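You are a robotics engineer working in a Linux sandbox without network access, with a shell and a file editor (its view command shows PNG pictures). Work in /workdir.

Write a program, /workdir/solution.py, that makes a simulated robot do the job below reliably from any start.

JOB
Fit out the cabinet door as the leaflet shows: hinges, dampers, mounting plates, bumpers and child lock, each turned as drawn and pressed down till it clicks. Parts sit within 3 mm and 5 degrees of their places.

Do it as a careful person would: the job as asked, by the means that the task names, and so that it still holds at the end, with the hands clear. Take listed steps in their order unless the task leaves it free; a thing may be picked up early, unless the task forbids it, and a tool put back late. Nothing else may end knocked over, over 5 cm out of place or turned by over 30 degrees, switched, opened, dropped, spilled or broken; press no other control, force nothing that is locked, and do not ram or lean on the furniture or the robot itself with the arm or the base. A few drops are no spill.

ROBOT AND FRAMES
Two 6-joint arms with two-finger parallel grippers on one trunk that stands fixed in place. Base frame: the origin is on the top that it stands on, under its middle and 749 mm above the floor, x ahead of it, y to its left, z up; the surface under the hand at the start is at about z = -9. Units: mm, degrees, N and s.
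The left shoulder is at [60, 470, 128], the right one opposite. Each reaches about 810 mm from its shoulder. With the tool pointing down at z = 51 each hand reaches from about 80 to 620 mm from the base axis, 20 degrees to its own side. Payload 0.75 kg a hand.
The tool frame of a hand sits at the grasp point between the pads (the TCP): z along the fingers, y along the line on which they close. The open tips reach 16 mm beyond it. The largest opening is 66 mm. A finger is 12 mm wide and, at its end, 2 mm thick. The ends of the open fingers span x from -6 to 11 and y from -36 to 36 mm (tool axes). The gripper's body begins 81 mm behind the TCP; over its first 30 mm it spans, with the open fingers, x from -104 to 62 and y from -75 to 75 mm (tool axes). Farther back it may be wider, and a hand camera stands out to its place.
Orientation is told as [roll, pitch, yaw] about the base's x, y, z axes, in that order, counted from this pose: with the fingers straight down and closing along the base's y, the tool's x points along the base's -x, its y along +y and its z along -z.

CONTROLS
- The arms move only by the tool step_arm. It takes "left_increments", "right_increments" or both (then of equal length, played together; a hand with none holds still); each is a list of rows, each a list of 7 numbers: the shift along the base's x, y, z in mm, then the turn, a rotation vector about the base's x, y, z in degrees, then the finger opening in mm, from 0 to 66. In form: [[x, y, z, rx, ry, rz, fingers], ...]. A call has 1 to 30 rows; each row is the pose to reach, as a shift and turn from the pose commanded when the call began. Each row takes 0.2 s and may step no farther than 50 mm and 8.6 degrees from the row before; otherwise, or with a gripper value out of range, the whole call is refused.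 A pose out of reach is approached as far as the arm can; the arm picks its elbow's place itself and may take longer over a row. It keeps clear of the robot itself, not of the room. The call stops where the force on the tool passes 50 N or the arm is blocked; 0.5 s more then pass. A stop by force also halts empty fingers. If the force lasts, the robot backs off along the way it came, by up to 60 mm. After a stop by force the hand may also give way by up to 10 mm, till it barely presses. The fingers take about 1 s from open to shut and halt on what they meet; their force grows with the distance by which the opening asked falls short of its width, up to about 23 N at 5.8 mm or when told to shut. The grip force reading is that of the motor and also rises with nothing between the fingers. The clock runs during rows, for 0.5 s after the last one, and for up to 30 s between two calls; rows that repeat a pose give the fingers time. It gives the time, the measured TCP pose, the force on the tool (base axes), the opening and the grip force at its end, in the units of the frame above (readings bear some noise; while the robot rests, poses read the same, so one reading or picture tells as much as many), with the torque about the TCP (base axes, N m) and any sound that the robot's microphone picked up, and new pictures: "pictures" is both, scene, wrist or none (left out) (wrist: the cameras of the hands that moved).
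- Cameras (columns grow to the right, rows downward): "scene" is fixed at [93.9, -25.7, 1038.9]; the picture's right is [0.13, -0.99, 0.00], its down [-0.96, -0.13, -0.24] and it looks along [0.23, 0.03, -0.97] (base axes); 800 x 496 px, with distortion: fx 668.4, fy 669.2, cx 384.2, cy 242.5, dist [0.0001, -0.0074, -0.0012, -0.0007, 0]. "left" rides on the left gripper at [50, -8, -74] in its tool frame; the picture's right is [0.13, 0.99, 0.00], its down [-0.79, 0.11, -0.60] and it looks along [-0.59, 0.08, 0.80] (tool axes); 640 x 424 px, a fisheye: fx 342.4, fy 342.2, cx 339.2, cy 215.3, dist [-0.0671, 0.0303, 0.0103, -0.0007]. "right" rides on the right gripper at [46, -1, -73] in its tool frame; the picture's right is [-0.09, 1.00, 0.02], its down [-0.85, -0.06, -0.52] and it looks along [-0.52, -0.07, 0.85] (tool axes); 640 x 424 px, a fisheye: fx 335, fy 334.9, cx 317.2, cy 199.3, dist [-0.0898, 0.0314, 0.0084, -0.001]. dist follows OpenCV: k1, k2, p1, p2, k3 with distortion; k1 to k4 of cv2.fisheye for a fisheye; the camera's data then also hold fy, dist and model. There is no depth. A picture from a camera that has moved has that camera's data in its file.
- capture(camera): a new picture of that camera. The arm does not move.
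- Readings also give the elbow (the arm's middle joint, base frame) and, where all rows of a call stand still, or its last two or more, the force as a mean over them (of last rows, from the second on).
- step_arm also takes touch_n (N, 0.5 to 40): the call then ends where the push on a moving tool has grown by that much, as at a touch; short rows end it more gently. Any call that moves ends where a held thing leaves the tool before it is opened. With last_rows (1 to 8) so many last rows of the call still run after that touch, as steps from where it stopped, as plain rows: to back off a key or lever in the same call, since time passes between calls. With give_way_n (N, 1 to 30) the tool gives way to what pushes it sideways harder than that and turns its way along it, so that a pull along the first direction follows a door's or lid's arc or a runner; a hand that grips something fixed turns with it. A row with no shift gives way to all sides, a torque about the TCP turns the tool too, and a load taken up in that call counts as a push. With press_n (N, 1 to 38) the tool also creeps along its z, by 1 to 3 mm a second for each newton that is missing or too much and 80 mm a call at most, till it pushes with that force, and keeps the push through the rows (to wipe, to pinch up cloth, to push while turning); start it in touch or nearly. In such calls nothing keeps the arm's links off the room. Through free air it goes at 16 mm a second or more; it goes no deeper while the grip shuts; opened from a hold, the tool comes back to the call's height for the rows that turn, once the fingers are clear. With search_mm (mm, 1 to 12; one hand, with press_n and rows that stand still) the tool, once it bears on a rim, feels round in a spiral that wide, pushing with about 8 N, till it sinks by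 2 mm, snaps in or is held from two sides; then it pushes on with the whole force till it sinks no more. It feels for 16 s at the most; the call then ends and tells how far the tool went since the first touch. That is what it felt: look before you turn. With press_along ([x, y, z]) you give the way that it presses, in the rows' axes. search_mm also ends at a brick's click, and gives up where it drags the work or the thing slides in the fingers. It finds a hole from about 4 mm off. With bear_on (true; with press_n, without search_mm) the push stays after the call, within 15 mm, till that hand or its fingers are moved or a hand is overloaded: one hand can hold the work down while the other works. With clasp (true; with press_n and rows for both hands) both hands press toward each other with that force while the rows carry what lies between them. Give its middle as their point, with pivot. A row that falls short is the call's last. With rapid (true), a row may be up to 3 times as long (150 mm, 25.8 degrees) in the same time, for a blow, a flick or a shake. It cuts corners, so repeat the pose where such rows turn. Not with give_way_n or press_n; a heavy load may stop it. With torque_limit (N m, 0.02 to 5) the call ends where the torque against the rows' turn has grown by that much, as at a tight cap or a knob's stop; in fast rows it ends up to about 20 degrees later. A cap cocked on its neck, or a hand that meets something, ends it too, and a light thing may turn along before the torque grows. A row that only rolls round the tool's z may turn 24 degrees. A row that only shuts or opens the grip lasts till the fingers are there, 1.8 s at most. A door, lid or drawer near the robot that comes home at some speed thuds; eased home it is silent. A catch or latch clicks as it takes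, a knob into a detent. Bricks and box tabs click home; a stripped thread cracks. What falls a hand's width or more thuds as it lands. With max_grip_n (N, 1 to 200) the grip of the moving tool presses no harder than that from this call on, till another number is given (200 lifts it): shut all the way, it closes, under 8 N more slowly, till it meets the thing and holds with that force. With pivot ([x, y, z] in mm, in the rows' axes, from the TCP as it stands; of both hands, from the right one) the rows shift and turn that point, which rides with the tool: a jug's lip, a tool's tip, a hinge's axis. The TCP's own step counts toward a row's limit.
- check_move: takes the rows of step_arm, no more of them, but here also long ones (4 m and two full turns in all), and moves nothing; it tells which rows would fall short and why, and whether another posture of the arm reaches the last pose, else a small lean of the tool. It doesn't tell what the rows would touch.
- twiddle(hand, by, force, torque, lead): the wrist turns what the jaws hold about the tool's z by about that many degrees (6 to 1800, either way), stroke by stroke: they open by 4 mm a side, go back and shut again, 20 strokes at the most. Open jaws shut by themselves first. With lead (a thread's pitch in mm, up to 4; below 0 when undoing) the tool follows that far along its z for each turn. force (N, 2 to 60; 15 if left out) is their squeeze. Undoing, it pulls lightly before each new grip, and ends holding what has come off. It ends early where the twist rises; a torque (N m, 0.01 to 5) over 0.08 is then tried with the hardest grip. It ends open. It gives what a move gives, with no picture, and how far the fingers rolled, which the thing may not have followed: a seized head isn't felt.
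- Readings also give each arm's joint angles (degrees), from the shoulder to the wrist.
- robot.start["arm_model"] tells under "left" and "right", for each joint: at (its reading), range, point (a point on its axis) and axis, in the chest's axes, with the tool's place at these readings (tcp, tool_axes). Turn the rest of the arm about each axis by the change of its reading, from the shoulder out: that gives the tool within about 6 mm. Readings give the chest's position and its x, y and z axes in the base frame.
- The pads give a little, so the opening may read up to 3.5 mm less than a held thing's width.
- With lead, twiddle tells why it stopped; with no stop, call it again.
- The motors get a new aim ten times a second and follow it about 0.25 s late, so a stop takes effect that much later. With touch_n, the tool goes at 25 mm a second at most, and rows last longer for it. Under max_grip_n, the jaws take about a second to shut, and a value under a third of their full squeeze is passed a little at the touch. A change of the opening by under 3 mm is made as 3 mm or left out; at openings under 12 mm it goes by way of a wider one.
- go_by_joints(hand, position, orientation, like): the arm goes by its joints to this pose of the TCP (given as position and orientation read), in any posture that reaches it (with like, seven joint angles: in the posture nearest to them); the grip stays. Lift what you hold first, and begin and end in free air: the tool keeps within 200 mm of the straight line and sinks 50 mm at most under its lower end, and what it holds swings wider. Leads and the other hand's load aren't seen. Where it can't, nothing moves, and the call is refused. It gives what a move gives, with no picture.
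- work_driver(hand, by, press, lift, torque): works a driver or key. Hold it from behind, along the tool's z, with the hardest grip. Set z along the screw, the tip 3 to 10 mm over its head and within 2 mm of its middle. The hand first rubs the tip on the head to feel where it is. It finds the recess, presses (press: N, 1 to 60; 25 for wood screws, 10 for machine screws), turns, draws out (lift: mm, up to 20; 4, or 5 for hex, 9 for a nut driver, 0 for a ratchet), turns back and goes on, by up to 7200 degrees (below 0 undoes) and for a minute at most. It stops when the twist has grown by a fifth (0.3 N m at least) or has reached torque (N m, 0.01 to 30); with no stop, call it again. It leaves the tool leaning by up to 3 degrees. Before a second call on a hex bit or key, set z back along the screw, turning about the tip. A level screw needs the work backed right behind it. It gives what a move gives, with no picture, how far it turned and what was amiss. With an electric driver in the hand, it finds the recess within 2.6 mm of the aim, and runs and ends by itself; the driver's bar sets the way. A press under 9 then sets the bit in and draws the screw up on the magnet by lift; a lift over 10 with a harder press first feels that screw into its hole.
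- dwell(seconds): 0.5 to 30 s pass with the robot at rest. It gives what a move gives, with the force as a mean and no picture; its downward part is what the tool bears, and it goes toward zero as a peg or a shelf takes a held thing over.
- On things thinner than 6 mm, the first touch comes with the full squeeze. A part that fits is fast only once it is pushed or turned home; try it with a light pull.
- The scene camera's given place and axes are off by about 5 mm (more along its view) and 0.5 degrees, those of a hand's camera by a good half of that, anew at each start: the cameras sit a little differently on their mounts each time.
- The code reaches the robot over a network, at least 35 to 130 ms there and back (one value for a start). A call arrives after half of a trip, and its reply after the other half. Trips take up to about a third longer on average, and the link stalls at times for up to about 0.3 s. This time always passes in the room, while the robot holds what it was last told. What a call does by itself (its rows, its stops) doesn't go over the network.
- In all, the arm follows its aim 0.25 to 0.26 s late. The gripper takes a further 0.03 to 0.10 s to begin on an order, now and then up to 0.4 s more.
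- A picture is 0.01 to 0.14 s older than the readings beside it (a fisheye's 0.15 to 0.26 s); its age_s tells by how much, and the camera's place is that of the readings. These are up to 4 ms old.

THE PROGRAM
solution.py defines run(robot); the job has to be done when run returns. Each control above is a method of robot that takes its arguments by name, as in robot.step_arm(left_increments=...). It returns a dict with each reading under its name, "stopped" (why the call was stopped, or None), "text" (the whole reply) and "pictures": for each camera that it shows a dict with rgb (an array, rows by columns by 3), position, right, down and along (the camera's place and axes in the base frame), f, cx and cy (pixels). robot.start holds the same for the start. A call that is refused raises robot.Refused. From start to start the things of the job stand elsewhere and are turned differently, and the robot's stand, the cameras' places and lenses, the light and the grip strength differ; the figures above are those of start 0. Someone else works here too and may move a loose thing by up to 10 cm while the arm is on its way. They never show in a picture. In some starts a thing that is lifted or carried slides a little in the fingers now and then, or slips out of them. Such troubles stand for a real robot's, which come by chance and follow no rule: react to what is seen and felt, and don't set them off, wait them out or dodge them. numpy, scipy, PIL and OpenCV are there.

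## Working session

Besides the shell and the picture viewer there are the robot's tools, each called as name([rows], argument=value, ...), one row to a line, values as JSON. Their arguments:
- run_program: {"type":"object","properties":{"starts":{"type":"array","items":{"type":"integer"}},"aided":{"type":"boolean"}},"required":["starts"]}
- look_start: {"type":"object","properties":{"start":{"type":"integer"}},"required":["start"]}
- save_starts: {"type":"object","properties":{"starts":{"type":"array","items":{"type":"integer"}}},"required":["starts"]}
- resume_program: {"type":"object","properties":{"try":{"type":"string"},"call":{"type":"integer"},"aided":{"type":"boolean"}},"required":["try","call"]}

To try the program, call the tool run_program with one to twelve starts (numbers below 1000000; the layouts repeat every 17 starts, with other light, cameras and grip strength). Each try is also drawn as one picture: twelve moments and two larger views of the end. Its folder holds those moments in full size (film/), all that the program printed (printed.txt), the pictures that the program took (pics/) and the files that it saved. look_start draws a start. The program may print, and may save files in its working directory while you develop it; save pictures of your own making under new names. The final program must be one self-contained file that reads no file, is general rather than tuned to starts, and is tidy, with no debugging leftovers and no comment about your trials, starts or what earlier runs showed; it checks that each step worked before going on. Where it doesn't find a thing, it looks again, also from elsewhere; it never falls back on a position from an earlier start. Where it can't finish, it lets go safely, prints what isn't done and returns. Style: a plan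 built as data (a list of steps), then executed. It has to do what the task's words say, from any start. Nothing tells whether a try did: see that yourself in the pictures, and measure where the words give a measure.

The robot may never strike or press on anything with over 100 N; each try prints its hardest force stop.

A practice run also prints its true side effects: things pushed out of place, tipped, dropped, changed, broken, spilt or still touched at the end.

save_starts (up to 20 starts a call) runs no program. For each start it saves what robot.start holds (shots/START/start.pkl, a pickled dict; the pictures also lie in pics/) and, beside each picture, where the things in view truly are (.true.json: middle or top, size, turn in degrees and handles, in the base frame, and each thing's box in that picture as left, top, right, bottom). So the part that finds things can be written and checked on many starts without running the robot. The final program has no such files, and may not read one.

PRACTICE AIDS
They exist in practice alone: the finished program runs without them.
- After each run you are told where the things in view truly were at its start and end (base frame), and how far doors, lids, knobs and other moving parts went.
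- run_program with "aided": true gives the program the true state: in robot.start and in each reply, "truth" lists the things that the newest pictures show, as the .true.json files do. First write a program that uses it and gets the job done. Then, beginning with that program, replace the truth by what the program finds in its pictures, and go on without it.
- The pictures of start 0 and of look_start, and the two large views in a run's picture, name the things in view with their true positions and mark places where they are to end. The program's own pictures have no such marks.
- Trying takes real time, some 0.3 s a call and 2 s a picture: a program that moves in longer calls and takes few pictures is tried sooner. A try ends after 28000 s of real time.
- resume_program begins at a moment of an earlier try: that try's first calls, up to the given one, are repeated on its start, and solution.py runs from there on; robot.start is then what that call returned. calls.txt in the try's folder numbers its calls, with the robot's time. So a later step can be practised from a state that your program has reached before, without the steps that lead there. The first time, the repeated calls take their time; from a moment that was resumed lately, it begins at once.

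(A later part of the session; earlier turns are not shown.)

View /workdir/runs/033_start370/film.png

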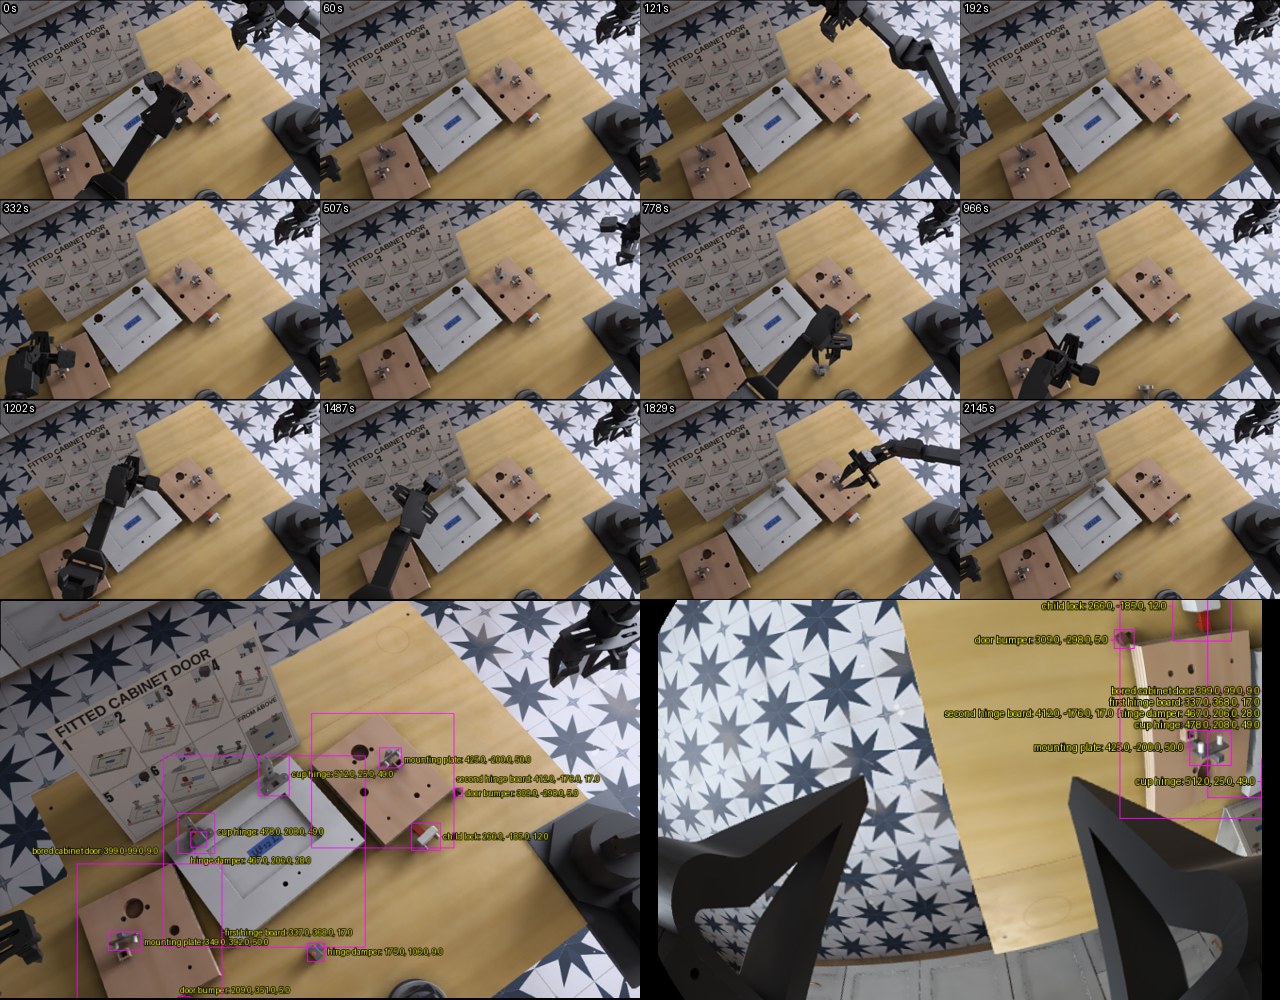

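```bash
cd /workdir && cat runs/033_start370/printed.txt; ls src; wc -l src/*; grep -n "does not get where" -B60 -A20 src/*.py | head -220
```

```text
fit the first hinge: the hinge has slid in the fingers
fit the first hinge: the left arm stopped: stopped in row 2 (left hand): the held thing left the tool; the commanded pose is now the measured one
fit the first hinge: the hinge has slipped out of the left hand
fit the second hinge: the hinge has slid in the fingers
fit the second hinge: the right arm stopped: it does not get where it should
fit the second hinge: the right arm stopped: it does not get where it should
fit the second hinge: the left arm stopped: stopped in row 5 (left hand): the held thing left the tool; the commanded pose is now the measured one
fit the second hinge: the hinge has slipped out of the left hand
fit the second damper: the right arm stopped: it does not get where it should
fit the second damper: the right arm stopped: it does not get where it should
fit the second damper: the right arm stopped: it does not get where it should
fit the second damper: the right arm stopped: it does not get where it should
fit the second damper: the right arm stopped: it does not get where it should
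fit the second damper: the right arm stopped: it does not get where it should
fit the second damper: the right arm stopped: it does not get where it should
fit the second damper: the right arm stopped: it does not get where it should
fit the second damper: the right arm stopped: it does not get where it should
fit the second damper: the right arm stopped: it does not get where it should
fit the second damper: the right arm stopped: it does not get where it should
fit the second damper: the right arm stopped: it does not get where it should
fit the second damper: the right arm stopped: it does not get where it should
fit the second damper: the right arm stopped: it does not get where it should
fit the second damper: the right arm stopped: it does not get where it should
let go and take the hands clear: the damper has slid in the fingers
let go and take the hands clear: the damper has slid in the fingers
let go and take the hands clear: the right arm stopped: it does not get where it should
let go and take the hands clear: the right arm stopped: it does not get where it should
let go and take the hands clear: the right arm stopped: it does not get where it should
let go and take the hands clear: the right arm stopped: stopped in row 9 (right hand): the held thing left the tool; the commanded pose is now the measured one
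let go and take the hands clear: the damper has slipped out of the right hand
Not done: fit the second damper; fit the first mounting plate; fit the second mounting plate; fit the first bumper; fit the second bumper; fit the child lock
10_geometry.py
20_solids.py
30_models.py
40_vision.py
50_kinematics.py
60_arm.py
70_world.py
72_calibrate.py
74_survey.py
76_parts.py
80_planner.py
84_handling.py
90_job.py
    87 src/10_geometry.py
   175 src/20_solids.py
   148 src/30_models.py
   159 src/40_vision.py
   161 src/50_kinematics.py
   161 src/60_arm.py
   211 src/70_world.py
   126 src/72_calibrate.py
   118 src/74_survey.py
   284 src/76_parts.py
   307 src/80_planner.py
   247 src/84_handling.py
   174 src/90_job.py
  2358 total
src/60_arm.py-15-        self.reply = robot.start
src/60_arm.py-16-        self.aim = self.goal = read_tool(robot.start, side)
src/60_arm.py-17-        self.opening = 66.0
src/60_arm.py-18-        self.load, self.grasp = None, None
src/60_arm.py-19-        self.halted, self.clicks, self.pops = False, 0, []
src/60_arm.py-20-        self.ways = np.ones(6)
src/60_arm.py-21-        self.learnt = {1: np.zeros(6), -1: np.zeros(6)}
src/60_arm.py-22-
src/60_arm.py-23-    @property
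src/60_arm.py-24-    def joints(self):
src/60_arm.py-25-        return self.linkage.joints(read_tool(self.reply, self.side))
src/60_arm.py-26-
src/60_arm.py-27-    @property
src/60_arm.py-28-    def tool(self):
src/60_arm.py-29-        return self.pose_at(self.joints)
src/60_arm.py-30-
src/60_arm.py-31-    @property
src/60_arm.py-32-    def gap(self):
src/60_arm.py-33-        return self.reply[self.side + "_finger_gap"]
src/60_arm.py-34-
src/60_arm.py-35-    @property
src/60_arm.py-36-    def force(self):
src/60_arm.py-37-        return np.array(self.reply[self.side + "_wrist_force"])
src/60_arm.py-38-
src/60_arm.py-39-    def solve(self, T):
src/60_arm.py-40-        return self.calibration.joints(self.side, T)
src/60_arm.py-41-
src/60_arm.py-42-    def pose_at(self, q):
src/60_arm.py-43-        return self.calibration.tool(self.side, q)
src/60_arm.py-44-
src/60_arm.py-45-    def raised(self, q, height):
src/60_arm.py-46-        """The posture with the tool that much higher, drawn in where the arm is too short for it."""
src/60_arm.py-47-        T = shifted(self.linkage.tool(q), height * Z)
src/60_arm.py-48-        return np.clip(self.linkage.joints(T, self.linkage.SPAN), self.linkage.LOW, self.linkage.HIGH)
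src/60_arm.py-49-
src/60_arm.py-50-    def anchor(self):
src/60_arm.py-51-        """Makes the commanded pose known, by commanding one outright just above the present one."""
src/60_arm.py-52-        self.aim = self.goal = self.linkage.tool(self.raised(self.joints, 12))
src/60_arm.py-53-        orientation = Rotation.from_matrix(self.aim[:3, :3] @ TOOL_DOWN).as_euler("xyz", degrees=True)
src/60_arm.py-54-        self.reply = self.robot.go_by_joints(hand=self.side, position=self.aim[:3, 3].tolist(),
src/60_arm.py-55-                                             orientation=orientation.tolist(),
src/60_arm.py-56-                                             like=self.reply[self.side + "_joint angles"])
src/60_arm.py-57-        self.halted = False
src/60_arm.py-58-
src/60_arm.py-59-    def free(self):
src/60_arm.py-60-        """Lifts the tool clear after a halt, as nearly as that can be done, and anchors it."""
src/60_arm.py-61-        self.settle()
src/60_arm.py-62-        self.aim = read_tool(self.reply, self.side)
src/60_arm.py-63-        with contextlib.suppress(Trouble):
src/60_arm.py-64-            self.follow([self.raised(self.joints, height) for height in (15, 30, 45)], 10)
src/60_arm.py-65-        self.anchor()
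src/60_arm.py-66-
src/60_arm.py-67-    def halt(self, reason):
src/60_arm.py-68-        """Gives up a move, after which the commanded pose is no longer known."""
src/60_arm.py-69-        self.halted = True
src/60_arm.py-70-        raise Trouble(f"the {self.side} arm stopped: {reason}")
src/60_arm.py-71-
src/60_arm.py-72-    def check_arrival(self, mm):
src/60_arm.py-73-        note("m%.0f" % apart(self.goal, read_tool(self.reply, self.side))[0]) if apart(self.goal, read_tool(self.reply, self.side))[0] > 0.6 * mm else 0  #D
src/60_arm.py-74-        if np.greater(apart(self.goal, read_tool(self.reply, self.side)), (mm, 5)).any():
src/60_arm.py:75:            self.halt("it does not get where it should")
src/60_arm.py-76-
src/60_arm.py-77-    def take(self, reply):
src/60_arm.py-78-        """Takes over a call's readings; counts the clicks of parts going home and notes where one came out."""
src/60_arm.py-79-        self.reply = reply
src/60_arm.py-80-        heard = " ".join(line for line in reply["text"].splitlines() if line.startswith("heard"))
src/60_arm.py-81-        self.clicks += "snap" in heard
src/60_arm.py-82-        self.pops += [apply(self.tool, TIP)] * ("pop" in heard)
src/60_arm.py-83-
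src/60_arm.py-84-    def settle(self):
src/60_arm.py-85-        """Lets the arm's swinging die down."""
src/60_arm.py-86-        for _ in range(5):
src/60_arm.py-87-            before = self.tool
src/60_arm.py-88-            self.take(self.robot.dwell(seconds=0.5))
src/60_arm.py-89-            if apart(before, self.tool)[0] < 0.6:
src/60_arm.py-90-                return
src/60_arm.py-91-
src/60_arm.py-92-    def lead(self, q, ways):
src/60_arm.py-93-        """Degrees by which each joint's command has to lead it while it moves that way."""
src/60_arm.py-94-        T, points, axes = self.linkage.chain(q)
src/60_arm.py-95-        weights = [(1, 8, points[1:3].mean(0)), (2, 10, points[2:4].mean(0)), (4, 8, apply(T, -110 * Z))]
```

```bash
cd /workdir && cat src/50_kinematics.py; sed -n 1,14p src/60_arm.py; sed -n 92,170p src/60_arm.py
```

```text
# ---------------------------------------------------------------- arm model and its calibration

SIDES = {"left": -1.0, "right": 1.0}
TOOL_DOWN = np.diag([-1.0, 1.0, -1.0])


def read_tool(reply, side):
    rotation = Rotation.from_euler("xyz", reply[side + "_orientation"], degrees=True).as_matrix()
    return pose(rotation @ TOOL_DOWN, reply[side + "_position"])


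class Linkage:
    """The six joints of one arm (degrees), with the elbow up and the wrist bent downward."""

    UPPER, FORE, HAND, SPAN, CRANK = 305.9, 300.0, 199.8, 600.2, 11.3
    LOW = np.array([-100, -45, 27, -125, 14, -168.0])
    HIGH = np.array([89, 66, 166, 125, 119, 168.0])
    FOOT_TOP, FOOT_BERTHS = -66.0, [((0, 0, 200), 152), ((-30, 0, 93), 202)]

    def __init__(self, side):
        self.sign = SIDES[side]
        self.shoulder = np.array([60, -470 * self.sign, 128.0])

    def chain(self, q):
        """The tool's pose, and a point and the direction of each joint's axis."""
        waist = turn(Z, self.sign * q[0])
        elbow = self.shoulder + waist @ turn(Y, q[1] + self.CRANK)[:, 2] * self.UPPER
        forearm = waist @ turn(Y, q[1] + q[2]) @ turn(Z, self.sign * q[3])
        wrist = elbow + forearm[:, 2] * self.FORE
        hand = forearm @ turn(Y, q[4]) @ turn(Z, self.sign * q[5])
        points = [self.shoulder, self.shoulder, elbow, wrist, wrist, wrist]
        axes = [self.sign * Z, waist[:, 1], waist[:, 1], self.sign * forearm[:, 2], forearm[:, 1], self.sign * hand[:, 2]]
        return pose(hand, wrist + hand[:, 2] * self.HAND), np.array(points), np.array(axes)

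    def tool(self, q):
        return self.chain(q)[0]

    def jacobian(self, q, point=(0, 0, 0)):
        """Millimetres and degrees that a point of the tool moves for a degree of each joint."""
        T, points, axes = self.chain(q)
        return np.c_[np.radians(np.cross(axes, apply(T, point) - points)), axes].T

    def joints(self, T, longest=UPPER + FORE - 1e-6):
        """The posture for a pose of the tool, or for each of a stack of poses."""
        x, y, z = (T[..., :3, 3] - T[..., :3, 2] * self.HAND - self.shoulder).T
        reach = np.clip(np.sqrt(x * x + y * y + z * z), 50, longest)
        bend = np.arccos((reach ** 2 - self.UPPER ** 2 - self.FORE ** 2) / (2 * self.UPPER * self.FORE))
        lift = np.arccos((reach ** 2 + self.UPPER ** 2 - self.FORE ** 2) / (2 * self.UPPER * reach))
        waist, upper = np.arctan2(y, x), np.arctan2(np.hypot(x, y), z) - lift
        hand = Rotation.from_euler("ZY", np.stack([waist, upper + bend], -1)).inv().as_matrix() @ T[..., :3, :3]
        roll, spin = np.arctan2(hand[..., 1, 2], hand[..., 0, 2]), np.arctan2(hand[..., 2, 1], -hand[..., 2, 0])
        pitch = np.arccos(np.clip(hand[..., 2, 2], -1, 1))
        angles = np.stack([self.sign * waist, upper, bend, self.sign * roll, pitch, self.sign * spin], -1)
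        return np.degrees(angles) + [0, -self.CRANK, self.CRANK, 0, 0, 0]

    def margin(self, q):
        """Degrees left to the nearest limit, or till a point of the hand comes too near the arm's own foot."""
        upper, fore = (Rotation.from_euler("Y", q[..., 1:2] + bend, degrees=True) for bend in (self.CRANK, q[..., 2:3]))
        hand = fore * Rotation.from_euler("ZYZ", q[..., 3:], degrees=True)
        wrist = upper.apply(self.UPPER * Z) + fore.apply(self.FORE * Z) - self.FOOT_TOP * Z
        rooms = [np.linalg.norm(np.maximum(wrist + hand.apply(point), (-np.inf, -np.inf, 0)), axis=-1) - berth
                 for point, berth in self.FOOT_BERTHS]
        return np.minimum(np.minimum(q - self.LOW, self.HIGH - q).min(-1), np.min(rooms, axis=0) / 3)


@dataclass
class Sighting:
    """A slab's pose in a hand camera, measured at one posture and assumed scale."""
    side: str
    joints: np.ndarray
    slab: str
    relative: np.ndarray
    scale: float
    information: np.ndarray
    linear: tuple = None


class Calibration:
    """Least-squares estimate of the arms' errors, the things' scale and the slabs' places on the table."""

    def __init__(self, start):
        self.blocks, self.sightings = {}, []
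        self.values, self.expected, self.spreads = np.zeros((3, 0))
        self.linkages = {side: Linkage(side) for side in SIDES}
        self.brackets = {}      # the cameras' given places in the tool frame
        for side in SIDES:
            picture = start["pictures"][side]
            axes = Rotation.from_matrix(np.array([picture[k] for k in ("right", "down", "along")]).T).as_matrix()
            self.brackets[side] = inverse(read_tool(start, side)) @ pose(axes, picture["position"])
            self.declare(side + " joints", np.zeros(6), [1.5, 1.5, 1.5, 3, 3, 4])
            self.declare(side + " stand", np.zeros(5), [4, 4, 2, 0.006, 0.006])
            self.declare(side + " mount", np.zeros(6), [0.2, 0.2, 0.4, 0.002, 0.002, 0.001])
        self.mounts = dict(self.brackets)
        self.declare("table", [-5], [15])
        self.declare("scale", [1], [0.06])

    def declare(self, name, expected, spreads):
        self.blocks[name] = np.arange(len(expected)) + len(self.values)
        self.values = np.r_[self.values, expected]
        self.expected = np.r_[self.expected, expected]
        self.spreads = np.r_[self.spreads, spreads]

    def __getitem__(self, name):
        return self.values[self.blocks[name]]

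    def stand(self, side):
        shoulder, error = self.linkages[side].shoulder, self[side + " stand"]
        return nudged(pose(None, shoulder), np.r_[error, 0]) @ pose(None, -shoulder)

    def tool(self, side, joints):
        """The tool's true pose at these joint readings."""
        return self.stand(side) @ self.linkages[side].tool(joints + self[side + " joints"])

    def joints(self, side, T):
        """The joint readings that put the tool truly at T."""
        return self.linkages[side].joints(inverse(self.stand(side)) @ T) - self[side + " joints"]

    def mount(self, side):
        return nudged(np.eye(4), self[side + " mount"]) @ self.mounts[side]

    def slab(self, name):
        x, y, yaw = self[name]
        return pose(turn(Z, yaw), (x, y, self["table"][0]))

    def _error(self, sighting):
        camera = self.tool(sighting.side, sighting.joints) @ self.mount(sighting.side)
        seen = pose(sighting.relative[:3, :3], sighting.relative[:3, 3] * self["scale"][0] / sighting.scale)
        return offset_of(self.slab(sighting.slab), camera @ seen)

    def _linearise(self, sighting):
        names = [sighting.side + end for end in (" joints", " stand", " mount")] + ["table", "scale", sighting.slab]
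        index = np.concatenate([self.blocks[name] for name in names])
        error, columns = self._error(sighting), []
        for i in index:
            self.values[i] += 1e-4
            columns.append((self._error(sighting) - error) / 1e-4)
            self.values[i] -= 1e-4
        slopes = np.array(columns).T
        sighting.linear = index, slopes, error - slopes @ self.values[index]

    def add(self, side, joints, slab, camera, fit, scale):
        noise = np.linalg.inv(stiffness(0.25, 0.08, inverse(fit.pose) @ camera))
        information = fit.information @ np.linalg.inv(np.eye(6) + noise @ fit.information)
        self.sightings.append(Sighting(side, joints, slab, inverse(camera) @ fit.pose, scale, information))
        early = sum(s.side == side for s in self.sightings) <= 12
        for robust in (False, True, True):
            for sighting in self.sightings[0 if early else -1:]:
                self._linearise(sighting)
            self._solve(robust)

    def _solve(self, robust):
        matrix, vector = np.diag(self.spreads ** -2), self.expected * self.spreads ** -2
        for sighting in self.sightings:
            index, slopes, constant = sighting.linear
            error = slopes @ self.values[index] + constant
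            weighted = slopes.T @ sighting.information / (1 + robust * (error @ sighting.information @ error) / 20)
            matrix[np.ix_(index, index)] += weighted @ slopes
            vector[index] -= weighted @ constant
        self.values = np.linalg.solve(matrix, vector)


# ---------------------------------------------------------------- moving an arm

class Trouble(Exception):
    """A step did not go as planned."""


class Arm:
    """One arm, moved by its true pose; its soft joints are led by their sag and friction."""

    GAINS = np.radians([43, 265, 227, 78, 37, 10.4]) * 1000      # N mm per degree

    def __init__(self, robot, side):
        self.robot, self.side, self.calibration = robot, side, None
        self.linkage = Linkage(side)
    def lead(self, q, ways):
        """Degrees by which each joint's command has to lead it while it moves that way."""
        T, points, axes = self.linkage.chain(q)
        weights = [(1, 8, points[1:3].mean(0)), (2, 10, points[2:4].mean(0)), (4, 8, apply(T, -110 * Z))]
        load = sum((np.arange(6) <= last) * weight * (np.cross(centre - points, -Z) * axes).sum(1) / 1000
                   for last, weight, centre in weights)
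        sag = load * [0, 0.145, 0.145, 0.65, 0.55, 0]
        friction = abs(load) * [0, 0.065, 0.05, 0, 0, 0] + [0.24, 0.2, 0.17, 0.06, 0.08, 0.2]
        return ways * friction - sag + np.where(ways > 0, self.learnt[1], self.learnt[-1])

    def send(self, aims):
        """Commands a row for each of these joint aims."""
        for first in range(0, len(aims), 25):
            batch = [self.linkage.tool(q) for q in aims[first:first + 25]]
            rows = [np.r_[T[:3, 3] - self.aim[:3, 3], np.degrees(rotvec(T[:3, :3] @ self.aim[:3, :3].T)),
                          self.opening].tolist() for T in batch]
            try:
                self.take(self.robot.step_arm(**{self.side + "_increments": rows}))
            except self.robot.Refused as refusal:
                self.halt(refusal)
            self.aim = batch[-1]
            if self.reply["stopped"]:
                self.halt(self.reply["stopped"])

    def between(self, start, end, mm=40, degrees=7):
        """Evenly spaced postures after start, up to end, in steps that a row may take."""
        for count in itertools.count(1):
            steps = np.linspace(start, np.clip(end, self.linkage.LOW - 6, self.linkage.HIGH + 6), count + 1)
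            poses = [self.linkage.tool(q) for q in steps]
            if all(np.less(apart(a, b), (mm, degrees)).all() for a, b in zip(poses, poses[1:])):
                return list(steps[1:])

    def follow(self, postures, mm=40, learn=False):
        """Moves through these postures; what it misses the last one by can improve the lead."""
        aims, before = [self.linkage.joints(self.aim)], self.joints
        for q in postures:
            moving = abs(q - before) > 0.03
            self.ways = np.where(moving, np.sign(q - before), self.ways)
            aims += self.between(aims[-1], q + self.lead(q, self.ways), mm)
            before = q
        self.goal = self.linkage.tool(before)
        self.send(aims[1:] + aims[-1:] * learn)
        self.check_arrival(10 if learn else 30)
        for way, learnt in self.learnt.items():
            learnt += (learn & moving & (self.ways == way)) * 0.4 * np.clip(before - self.joints, -0.4, 0.4)

    def slide(self, T, mm=12):
        """Moves the tool along a straight line."""
        start, step = self.tool, offset_of(T, self.tool)
        count = 1 + int(np.linalg.norm(step[:3]) / mm)
        self.follow([self.solve(nudged(start, step * (i + 1) / count)) for i in range(count)], 25)

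    def creep(self, tools):
        """Moves through poses a few millimetres apart, getting more exact with each."""
        for T in tools:
            self.follow([self.solve(T)], 10, learn=True)

    def push(self, T, force=0.0, point=TIP):
        """Comes down to a pose, where a point of the tool is to push down with that force."""
        q = self.solve(T)
        rate = self.solve(shifted(T, -Z)) - q
        self.ways = np.where(abs(rate) > 0.02, np.sign(rate), self.ways)
        strain = np.degrees(-force * self.linkage.jacobian(q, point)[2]) / self.GAINS
        self.send(self.between(self.linkage.joints(self.aim), q + self.lead(q, self.ways) + strain, 3))

    def grip(self, opening):
        self.opening = float(np.clip(opening, 0, 66))
        self.send([self.linkage.joints(self.aim)] * 3)
```

```bash
cd /workdir && cat src/84_handling.py src/90_job.py
```

```text
# ---------------------------------------------------------------- taking, setting down and pressing parts

def check_grip(arm):
    if arm.gap < max(arm.grasp.width * (0.5 if arm.grasp.rough else 0.9) - 2.5, 1.5):
        kind, arm.load = arm.load.kind, None
        raise Trouble(f"the {kind} has slipped out of the {arm.side} hand")


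def fit_load(arm, view):
    """The load's fit as it was held, turned or shifted across the line of sight, or else slid down."""
    shape, T = arm.load.shape, view.tool @ arm.load.pose
    sight = unit(TIP - apply(inverse(view.tool), view.eye))
    across, down = unit(np.cross(Y, sight)), unit(view.tool[2, 1] * view.tool[:3, 1] - Z)
    pinch = inverse(arm.load.pose) @ pose(np.c_[across, np.cross(sight, across), sight], TIP)
    play, turns = (1, 8) if arm.grasp.rough else (0.5, (0.7, 5, 1))
    fits = [fit_shape(shape, T, [view], stiffness(0.03, 0.1, pinch), (2,))]
    for degrees, mm in itertools.product((0, -10, 10), (0, -3.5, 3.5)):
        guess = T @ pinch @ pose(turn(Y, degrees), mm * X) @ inverse(pinch)
        fits.append(fit_shape(shape, guess, [view], stiffness((3, play, 0.1), turns, pinch), (8, 5, 3, 2)))
    if fits[0].score < max(0.5, 0.8 * max(fit.score for fit in fits)):
        slack = stiffness((3, play, 3), turns, pinch)
        for drop, mm in itertools.product(np.arange(0, 0.7 * shape.radius, 4), (0, -3.5, 3.5)):
            guess = shifted(T, drop * down + mm * view.tool[:3, :3] @ across)
            fits.append(fit_shape(shape, guess, [view], slack, (12, 8, 5, 3, 2)))
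    note("still %.2f/%d" % (fits[0].score, fits[0].merit))  #D
    return max(fits, key=lambda fit: fit.merit + 2 * (fit is fits[0]) - sum(apart(fit.pose @ pinch, T @ pinch)) / 3)


def check_load(world, arm, view):
    """Checks that the load is still there and, if it shows well enough, how it sits between the fingers."""
    check_grip(arm)
    load, bare = arm.load, view.varied(screens=view.screens[:1])
    view = bare.varied(screens=bare.screens + [(part.shape, part.pose, 1.5) for part in world.parts])
    whole, shown = (Trace(load.shape, view.tool @ load.pose, each, 0).weights.sum() for each in (bare, view))
    if shown < max(23, 0.85 * whole):
        say("load hidden", round(shown), round(whole))  #D
        return
    fit, tip = fit_load(arm, view), pose(None, TIP)
    slip = apart(inverse(fit.pose) @ view.tool @ tip, inverse(load.pose) @ tip)
    say("load", "%.2f/%d" % (fit.score, fit.merit), degs(offset_of(inverse(fit.pose) @ view.tool @ tip, inverse(load.pose) @ tip)) if sum(slip) > .3 else "", "gap", arm.gap)  #D
    keep("load", [view], world, kind=load.kind, pose=fit.pose, before=view.tool @ load.pose)  #D
    if fit.merit > 0:
        load.pose = inverse(view.tool) @ fit.pose
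        if np.greater(slip, (4, 6)).any():
            raise Trouble(f"the {load.kind} has slid in the fingers")
    elif not arm.grasp.rough and fit.evidence < 0:
        arm.grasp.rough = True
        raise Trouble(f"the {load.kind} sits askew in the fingers")


def approach(world, arm, aim):
    """Brings the tool to the pose that aim() gives, checking from above and from there that all is as it was."""
    for height in (world.CRUISE, 0):
        q = world.aloft(arm, arm.solve(aim()), height)
        if not height or arm.pose_at(q)[2, 3] > aim()[2, 3] + 15:
            world.travel(arm, q)
            view = world.look(arm)
            watch(world, [view])
            if arm.load:
                check_load(world, arm, view)
    return view


def withdraw(arm, opening):
    arm.grip(opening)
    arm.slide(backed(arm.tool, RETREAT), 8)


def doubt(world, part):
    """Notes that a part was not as expected; every second time, it has to be found anew."""
    world.searched.append((part.centre, True))
    if len(world.searches(part.centre)) % 2 == 0:
        world.parts.remove(part)


def pick(world, hold, part):
    """Takes a part and lifts it clear; for one that hardly stands out, the fingertips go right down to the face."""
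    arm, grasp = hold.arm, hold.grasp
    arm.opening, part.pose = hold.opening, hold.place.pose
    view = approach(world, arm, lambda: backed(part.pose @ grasp.pose, RETREAT))
    upright = pose(part.pose[:3, :3].T, part.shape.centre)
    fit = fit_shape(part.shape, part.pose, [world.screened(view, part)], stiffness((0.5, 0.5, 0.05), (0.3, 0.3, 1), upright), (5, 3, 2))
    say("pick", "%.2f/%d" % (fit.score, fit.merit), degs(offset_of(fit.pose @ upright, part.pose @ upright)))  #D
    keep("pick", [view], world, kind=part.kind, pose=fit.pose)  #D
    if fit.merit < -4:
        doubt(world, part)
        raise Trouble(f"the {part.kind} has been moved")
    if fit.merit > 3:
        part.pose = fit.pose
    arm.creep(backed(part.pose @ grasp.pose, distance) for distance in (26, 21, 16, 11, 7, 3.5, 0))
    tips = apply(part.pose @ grasp.pose, hand_cloud(round(hold.opening))[:20, :3])
    if grasp.rough and (height := (tips[:, 2] - world.floor(tips)).min()) < 4:
        for depth in (height / 2, height + 1):
            arm.push(shifted(part.pose @ grasp.pose, -depth * Z), 1)
    say("  at", degs(offset_of(arm.tool @ pose(None, TIP), part.pose @ grasp.pose @ pose(None, TIP))), arm.force)  #D
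    arm.grip(0)
    say("  shut", degs(offset_of(arm.tool @ pose(None, TIP), part.pose @ grasp.pose @ pose(None, TIP))), arm.force, "gap %.1f/%.1f" % (arm.gap, grasp.width))  #D
    if not 1.5 < arm.gap < grasp.width + 3:
        doubt(world, part)
        withdraw(arm, hold.opening)
        raise Trouble(f"the fingers missed the {part.kind}")
    world.parts.remove(part)
    miss = offset_of(arm.tool, part.pose @ grasp.pose) * [1, 0, 1, 0, 1, 0]
    arm.load = Thing(part.kind, part.shape, inverse(nudged(grasp.pose, miss)))
    arm.grasp = replace(grasp, width=arm.gap + 1, rough=grasp.rough or not -4 < arm.gap - grasp.width < 1.2)
    arm.slide(shifted(arm.tool, 35 * Z), 5)


def load_offset(arm, goal):
    return (arm.tool @ arm.load.pose - goal)[:3, 3]


def over(arm, goal, height):
    """The tool's pose with the load that high over a goal."""
    return shifted(goal, height * Z) @ inverse(arm.load.pose)


def beside(arm, goal):
    """The load's pose next to a goal in a hole."""
    return goal @ pose(None, HANDLING[arm.load.kind].aside)


def touch_down(arm, goal, heights):
    """Lowers the load through these heights over a goal till something bears it; returns the height that it has then."""
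    for height in heights:
        arm.push(over(arm, goal, height))
        if load_offset(arm, goal)[2] > height + 2.8:
            break
    return load_offset(arm, goal)[2]


def gauge(world, arm, mouth, depth):
    """Touches the load down beside its hole, which tells how far along the line of sight it sits, unless it slides in."""
    rim = beside(arm, mouth)
    arm.creep(over(arm, rim, height) for height in (14, 10, 7, 4))
    height = touch_down(arm, rim, (1.5, -0.5, -2.5, -4.5))
    if height < -1.7:
        height = 0 if np.linalg.norm(load_offset(arm, mouth)[:2]) < 2 else touch_down(arm, rim, (-6.5, -8.5))
    touch = arm.tool
    sight = unit(mouth[:3, 3] - depth * Z - apply(touch, world.calibration.mount(arm.side)[:3, 3]))
    say("  gauge", load_offset(arm, rim), "sight %.2f" % sight[2], arm.force)  #D
    arm.slide(shifted(touch, 10 * Z))
    if abs(height) > 2:
        check_load(world, arm, world.look(arm))
        height = (touch @ arm.load.pose - rim)[2, 3]
    if abs(height) > 7:
        arm.grasp.rough = True
        raise Trouble(f"the {arm.load.kind} does not meet the rim of its hole")
    arm.load.pose = shifted(arm.load.pose, -height * (sight / min(sight[2], -0.5) * LEVEL + Z) @ touch[:3, :3])
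    arm.slide(over(arm, mouth, 10), 3)


def drive(arm, goal, depth):
    """Pushes the load, which has entered its hole, as far as it goes gently; returns whether that is far enough.

    It bears slightly towards -y, because a plate's channel is open on the other side."""
    force, clicks, offset, relief = 0, arm.clicks, load_offset(arm, goal), np.zeros(3)
    while force < np.interp(offset[2], (4, 12, 20), (11, 7.5, 4)) and arm.clicks == clicks and offset[2] > 2.2:
        height = max(offset[2] - min(depth / 5, 5), 1)
        bearing = -0.03 * (depth - height) * goal[:3, 1]
        arm.push(over(arm, shifted(goal, bearing + relief), height), force, arm.load.pose[:3, 3])
        before, offset = offset, load_offset(arm, goal) - bearing
        force += 3.5 * (before[2] - offset[2] < 1)
        note("%d:%.1f(%.1f,%.1f)" % (force, offset[2], *(offset @ goal[:3, :2])))  #D
        if np.linalg.norm(offset[:2]) > 3.5:
            break
        if np.linalg.norm(offset[:2]) > 1:
            relief = np.clip(relief - 0.5 * offset * LEVEL, -2.5, 2.5)
    return arm.clicks > clicks or -2.5 < offset[2] < 2.5 + min(depth / 4, 4) and np.linalg.norm(offset[:2]) < 3


def insert(world, arm, goal, depth):
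    """Taps the load down wherever its hole is likeliest to be, until it goes in."""
    mouth, clicks = shifted(goal, depth * Z), arm.clicks
    offsets = np.array([(x, y, 0) for x in np.arange(-4, 4.1, 0.25) for y in np.arange(-4, 4.1, 0.25)])
    odds = (1 + (offsets ** 2).sum(1) / 2) ** -2.5

    def catch(offset):
        return 0.9 * np.exp(-(np.linalg.norm((offsets - offset)[:, :2], axis=1) / 0.85) ** 4)

    gauge(world, arm, mouth, depth)
    for tap in range(1, 13):
        offset = max(offsets, key=lambda offset: odds @ catch(offset))
        aim = shifted(mouth, offset)
        arm.creep(over(arm, aim, height) for height in (7.5, 5, 3, 1.2))
        height = touch_down(arm, aim, (-1.5, -4.5))
        odds *= 1 - catch(load_offset(arm, mouth))
        say("  tap", offset[:2], load_offset(arm, mouth), degs(offset_of(arm.tool @ arm.load.pose, mouth))[3:], arm.force)  #D
        sunk = height < -1.2
        if arm.clicks > clicks or sunk and drive(arm, shifted(goal, (offset + load_offset(arm, goal) * LEVEL) / 2), depth):
            return
        arm.slide(shifted(arm.tool, (10 + 6 * sunk - load_offset(arm, mouth)[2]) * Z), 6)
        check_grip(arm)
        if sunk or tap % 4 == 0:
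            check_load(world, arm, world.look(arm))
    raise Trouble(f"the {arm.load.kind} does not go in")


def set_down(world, hold):
    """Puts the load in its place and lets go of it."""
    arm, place, clicks = hold.arm, hold.place, hold.arm.clicks
    goal = place.tracker()
    approach(world, arm, lambda: over(arm, beside(arm, goal()) if place.depth else goal(), place.depth + 18))
    if place.depth:
        insert(world, arm, goal(), place.depth)
    else:
        arm.creep(over(arm, goal(), height) for height in (13, 9, 5))
        touch_down(arm, goal(), np.arange(2, -40, -2))
    say("  down", load_offset(arm, goal()), arm.force, "clicks", arm.clicks - clicks)  #D
    arm.push(arm.tool)
    part, arm.load = replace(arm.load, pose=arm.tool @ arm.load.pose), None
    world.parts.append(part)
    try:
        withdraw(arm, hold.opening)
    finally:
        if place.final and arm.clicks > clicks:
            part.pose, part.clicked = goal(), True


def press(world, hold, part):
    """Presses a part down with the shut fingertips, ever harder, till it clicks or proves to be home already."""
    arm, seat, clicks = hold.arm, hold.place.tracker(), hold.arm.clicks
    arm.opening = 0.0
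    approach(world, arm, lambda: shifted(seat(), 25 * Z) @ hold.grasp.pose)
    home, proud = seat() @ hold.grasp.pose, np.clip(part.pose[2, 3] - seat()[2, 3], 1, None)
    arm.creep(shifted(home, (proud + height) * Z) for height in (15, 11, 7, 4, 1.5))
    part.presses += 1
    landing, relief = arm.tool[:3, 3], np.zeros(3)
    for force in range(2, 64, 4):
        arm.push(shifted(home, relief + proud * Z), force)
        proud = min(proud, arm.tool[2, 3] - home[2, 3])
        landing = arm.tool[:3, 3] if force < 8 else landing
        relief += np.clip(landing - arm.tool[:3, 3], -1.5, 1.5) * LEVEL
        note("%d:%.1f" % (force, arm.tool[2, 3] - home[2, 3]) + "(%.1f,%.1f)" % tuple((arm.tool[:3, 3] - landing)[:2]) * int(force > 20))  #D
        if arm.clicks > clicks or proud < -3 or np.linalg.norm(arm.force) > 42:
            break
    say("press", arm.side, "tilt %d" % angle(home[:3, 2], -Z), (arm.tool - home)[:3, 3], arm.force, "clicks", arm.clicks - clicks)  #D
    arm.push(shifted(home, max(proud, 0) * Z))
    try:
        arm.slide(shifted(home, 25 * Z), 8)
    finally:
        if arm.clicks > clicks or part.presses > 1 and -1.5 < proud < 0.4 * (part.presses - 1):
            part.pose, part.clicked = seat(), True
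    if not part.clicked:
        raise Trouble(f"the {part.kind} does not click")


# ---------------------------------------------------------------- the job

def seat_of(world, kind, index):
    return Place(world.seats(kind)[index], 0, HANDLING[kind].depth * world.scale, world.door, True)


def sits(part, seat, height):
    """Whether a part stands in a seat, turned as it should be and at most that much too high."""
    offset = (part.pose - seat.pose)[:3, 3]
    degrees = angle(part.pose[:3, 2], Z) if part.kind == "bumper" else apart(part.pose, seat.pose)[1]
    return np.linalg.norm(offset[:2]) < 2.5 and -2.5 < offset[2] < height and degrees < 9


def choose_part(world, kind, index):
    """The part for a seat, such that the ways of all parts of its kind are short."""
    seats = [seat[:3, 3] for seat in world.seats(kind)]
    parts = [part for part in world.parts if part.kind == kind]

    def effort(order):
        ways = [np.linalg.norm(part.pose[:3, 3] - seat) for part, seat in zip(order, seats) if part]
        return sum(way ** 2 - 1e6 * (way < 8) for way in ways)

    return min(itertools.permutations(parts + [None] * (len(seats) - len(parts))), key=effort)[index]


def obstacle(world, part, seat):
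    """A loose part that lies too near a seat, if any."""
    cloud = placed(part.shape.cloud, seat.pose)
    return next((other for other in world.parts if other is not part and not other.clicked and other.gaps(cloud).min() < 6), None)


def get_bearings(world):
    """Calibrates both arms on the door, and finds the leaflet, the boards and the parts."""
    world.forget()
    for arm in world.arms[::-1]:
        world.park(arm)
    for arm in world.arms:
        arm.anchor()
    slanted = [view for arm in world.arms for view in calibrate(world, arm)]
    slanted = list(map(world.posed, slanted))
    verify_calibration(world, slanted)
    world.fixtures.append(find_leaflet(world, slanted))
    views = [view for arm in world.arms[::-1] for view in overflight(world, arm)]
    watch(world, views)
    find_boards(world, views)
    for view in views:
        resight(world, world.posed(view))
    say("bearings", "scale %.3f" % world.scale, world.door.centre.round(), len(world.slabs), len(world.calibration.sightings))  #D
    keep("survey", views, world)  #D
    seek_parts(world, list(map(world.posed, views)))
    store(world)  #D


def has_bearings(world):
    return bool(world.surveys)


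def attempt(world, action, hold, *details):
    """Acts with a hold; if that goes wrong, the hold counts as worse from then on."""
    world.failures.append(hold.tool)
    action(world, hold, *details)
    world.failures.pop()


def put_aside(world, arm):
    """Sets an arm's load down on a free spot."""
    arm.grasp.rough = True
    check_load(world, arm, world.look(arm))
    attempt(world, set_down, plan_release(world, arm, seat_of(world, arm.load.kind, -1)))


def fit_part(world, kind, index):
    """Does whatever is next to get a part into this seat."""
    if arm := next((arm for arm in world.arms if arm.load), None):
        if arm.load.kind != kind:
            return put_aside(world, arm)
        check_load(world, arm, world.look(arm))
        return attempt(world, set_down, plan_release(world, arm, seat_of(world, kind, index)))
    if not choose_part(world, kind, index):
        survey(world)
    if not (part := choose_part(world, kind, index)):
        raise Trouble(f"no {kind} is to be seen")
    if not (part := examine(world, part.centre, part)):
        raise Trouble(f"the {kind} is not where it was")
    seat = seat_of(world, kind, index)
    if sits(part, seat, 0.7 * seat.depth) and part.presses < 3:
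        return attempt(world, press, plan_press(world, part, seat), part)
    if (other := obstacle(world, part, seat)) and (other := examine(world, other.centre, other)):
        hold = plan_pick(world, other, seat_of(world, other.kind, -1))
        attempt(world, pick, hold, other)
        return put_aside(world, hold.arm)
    return attempt(world, pick, plan_pick(world, part, seat_of(world, kind, index)), part)


def is_fitted(world, kind, index):
    return any(part.kind == kind and part.clicked and sits(part, seat_of(world, kind, index), 1) for part in world.parts)


def clear_hands(world):
    for arm in world.arms:
        if arm.load:
            put_aside(world, arm)
    if world.working:
        world.park(world.working)


def hands_are_clear(world):
    return not world.working and not any(arm.load for arm in world.arms)


def recover(world):
    """Frees an arm that was stopped, and brings what is known of the things up to date."""
    for arm in world.arms:
        if arm.halted:
            arm.free()
        for place, part in itertools.product(arm.pops, world.parts):
            if np.linalg.norm(part.centre - place) < 80:
                part.clicked, part.presses = False, int(part.clicked)
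        arm.pops.clear()
    while has_bearings(world) and (world.stale or world.lacking() and world.surveys.count(world.lacking()) < 2):
        survey(world)


@dataclass(frozen=True)
class Step:
    """A step of the job: work does whatever is next for it, done tells whether it holds."""
    name: str
    work: Callable
    done: Callable
    details: tuple = ()


PLAN = [
    Step("find the door and its parts", get_bearings, has_bearings),
    Step("fit the first hinge", fit_part, is_fitted, ("hinge", 0)),
    Step("fit the second hinge", fit_part, is_fitted, ("hinge", 1)),
    Step("fit the first damper", fit_part, is_fitted, ("damper", 0)),
    Step("fit the second damper", fit_part, is_fitted, ("damper", 1)),
    Step("fit the first mounting plate", fit_part, is_fitted, ("plate", 0)),
    Step("fit the second mounting plate", fit_part, is_fitted, ("plate", 1)),
    Step("fit the first bumper", fit_part, is_fitted, ("bumper", 0)),
    Step("fit the second bumper", fit_part, is_fitted, ("bumper", 1)),
    Step("fit the child lock", fit_part, is_fitted, ("lock", 0)),
]
FINISH = [Step("let go and take the hands clear", clear_hands, hands_are_clear)]
PATIENCE, SETBACK = 60, 3       # the tries that a step may use up, and how many more a trouble counts for


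def execute(world, plan):
    """Works at the first step that does not hold, as long as there is one; returns those that had to be left."""
    tries = collections.Counter()
    while (left := [step for step in plan if not step.done(world, *step.details)]) and tries[left[0]] < PATIENCE:
        step = left[0]
        tries[step] or say("=====", step.name)  #D
        tries[step] += 1
        try:
            recover(world)
            step.work(world, *step.details)
        except (Trouble, world.robot.Refused, ValueError) as trouble:
            tries[step] += SETBACK
            print(f"{step.name}: {trouble}")
            troubled(trouble)  #D
    return left


def run(robot):
    robot = spy(robot)  #D
    world = World(robot)
    restore(world)  #D
    left = execute(world, PLAN) + execute(world, FINISH)
    say("END", len(left))  #D
    print("Not done: " + "; ".join(step.name for step in left) if left else "The door is fitted out.")
```

```bash
cd /workdir && ls runs/033_start370; wc runs/033_start370/calls.txt; sed -n '1,3p;1150,1160p' runs/033_start370/calls.txt | cut -c1-400
```

```text
calls.txt
film
film.png
pics
printed.txt
solution.py
 1373  5492 28294 runs/033_start370/calls.txt
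1 2.2 s step_arm
2 6.9 s step_arm
3 7.8 s go_by_joints
1150 1794.3 s step_arm
1151 1795.4 s dwell
1152 1798.5 s step_arm
1153 1799.4 s go_by_joints
1154 1800.5 s dwell
1155 1800.7 s capture
1156 1806.1 s step_arm
1157 1807.2 s dwell
1158 1808.4 s dwell
1159 1808.5 s capture
1160 1811.6 s step_arm
```

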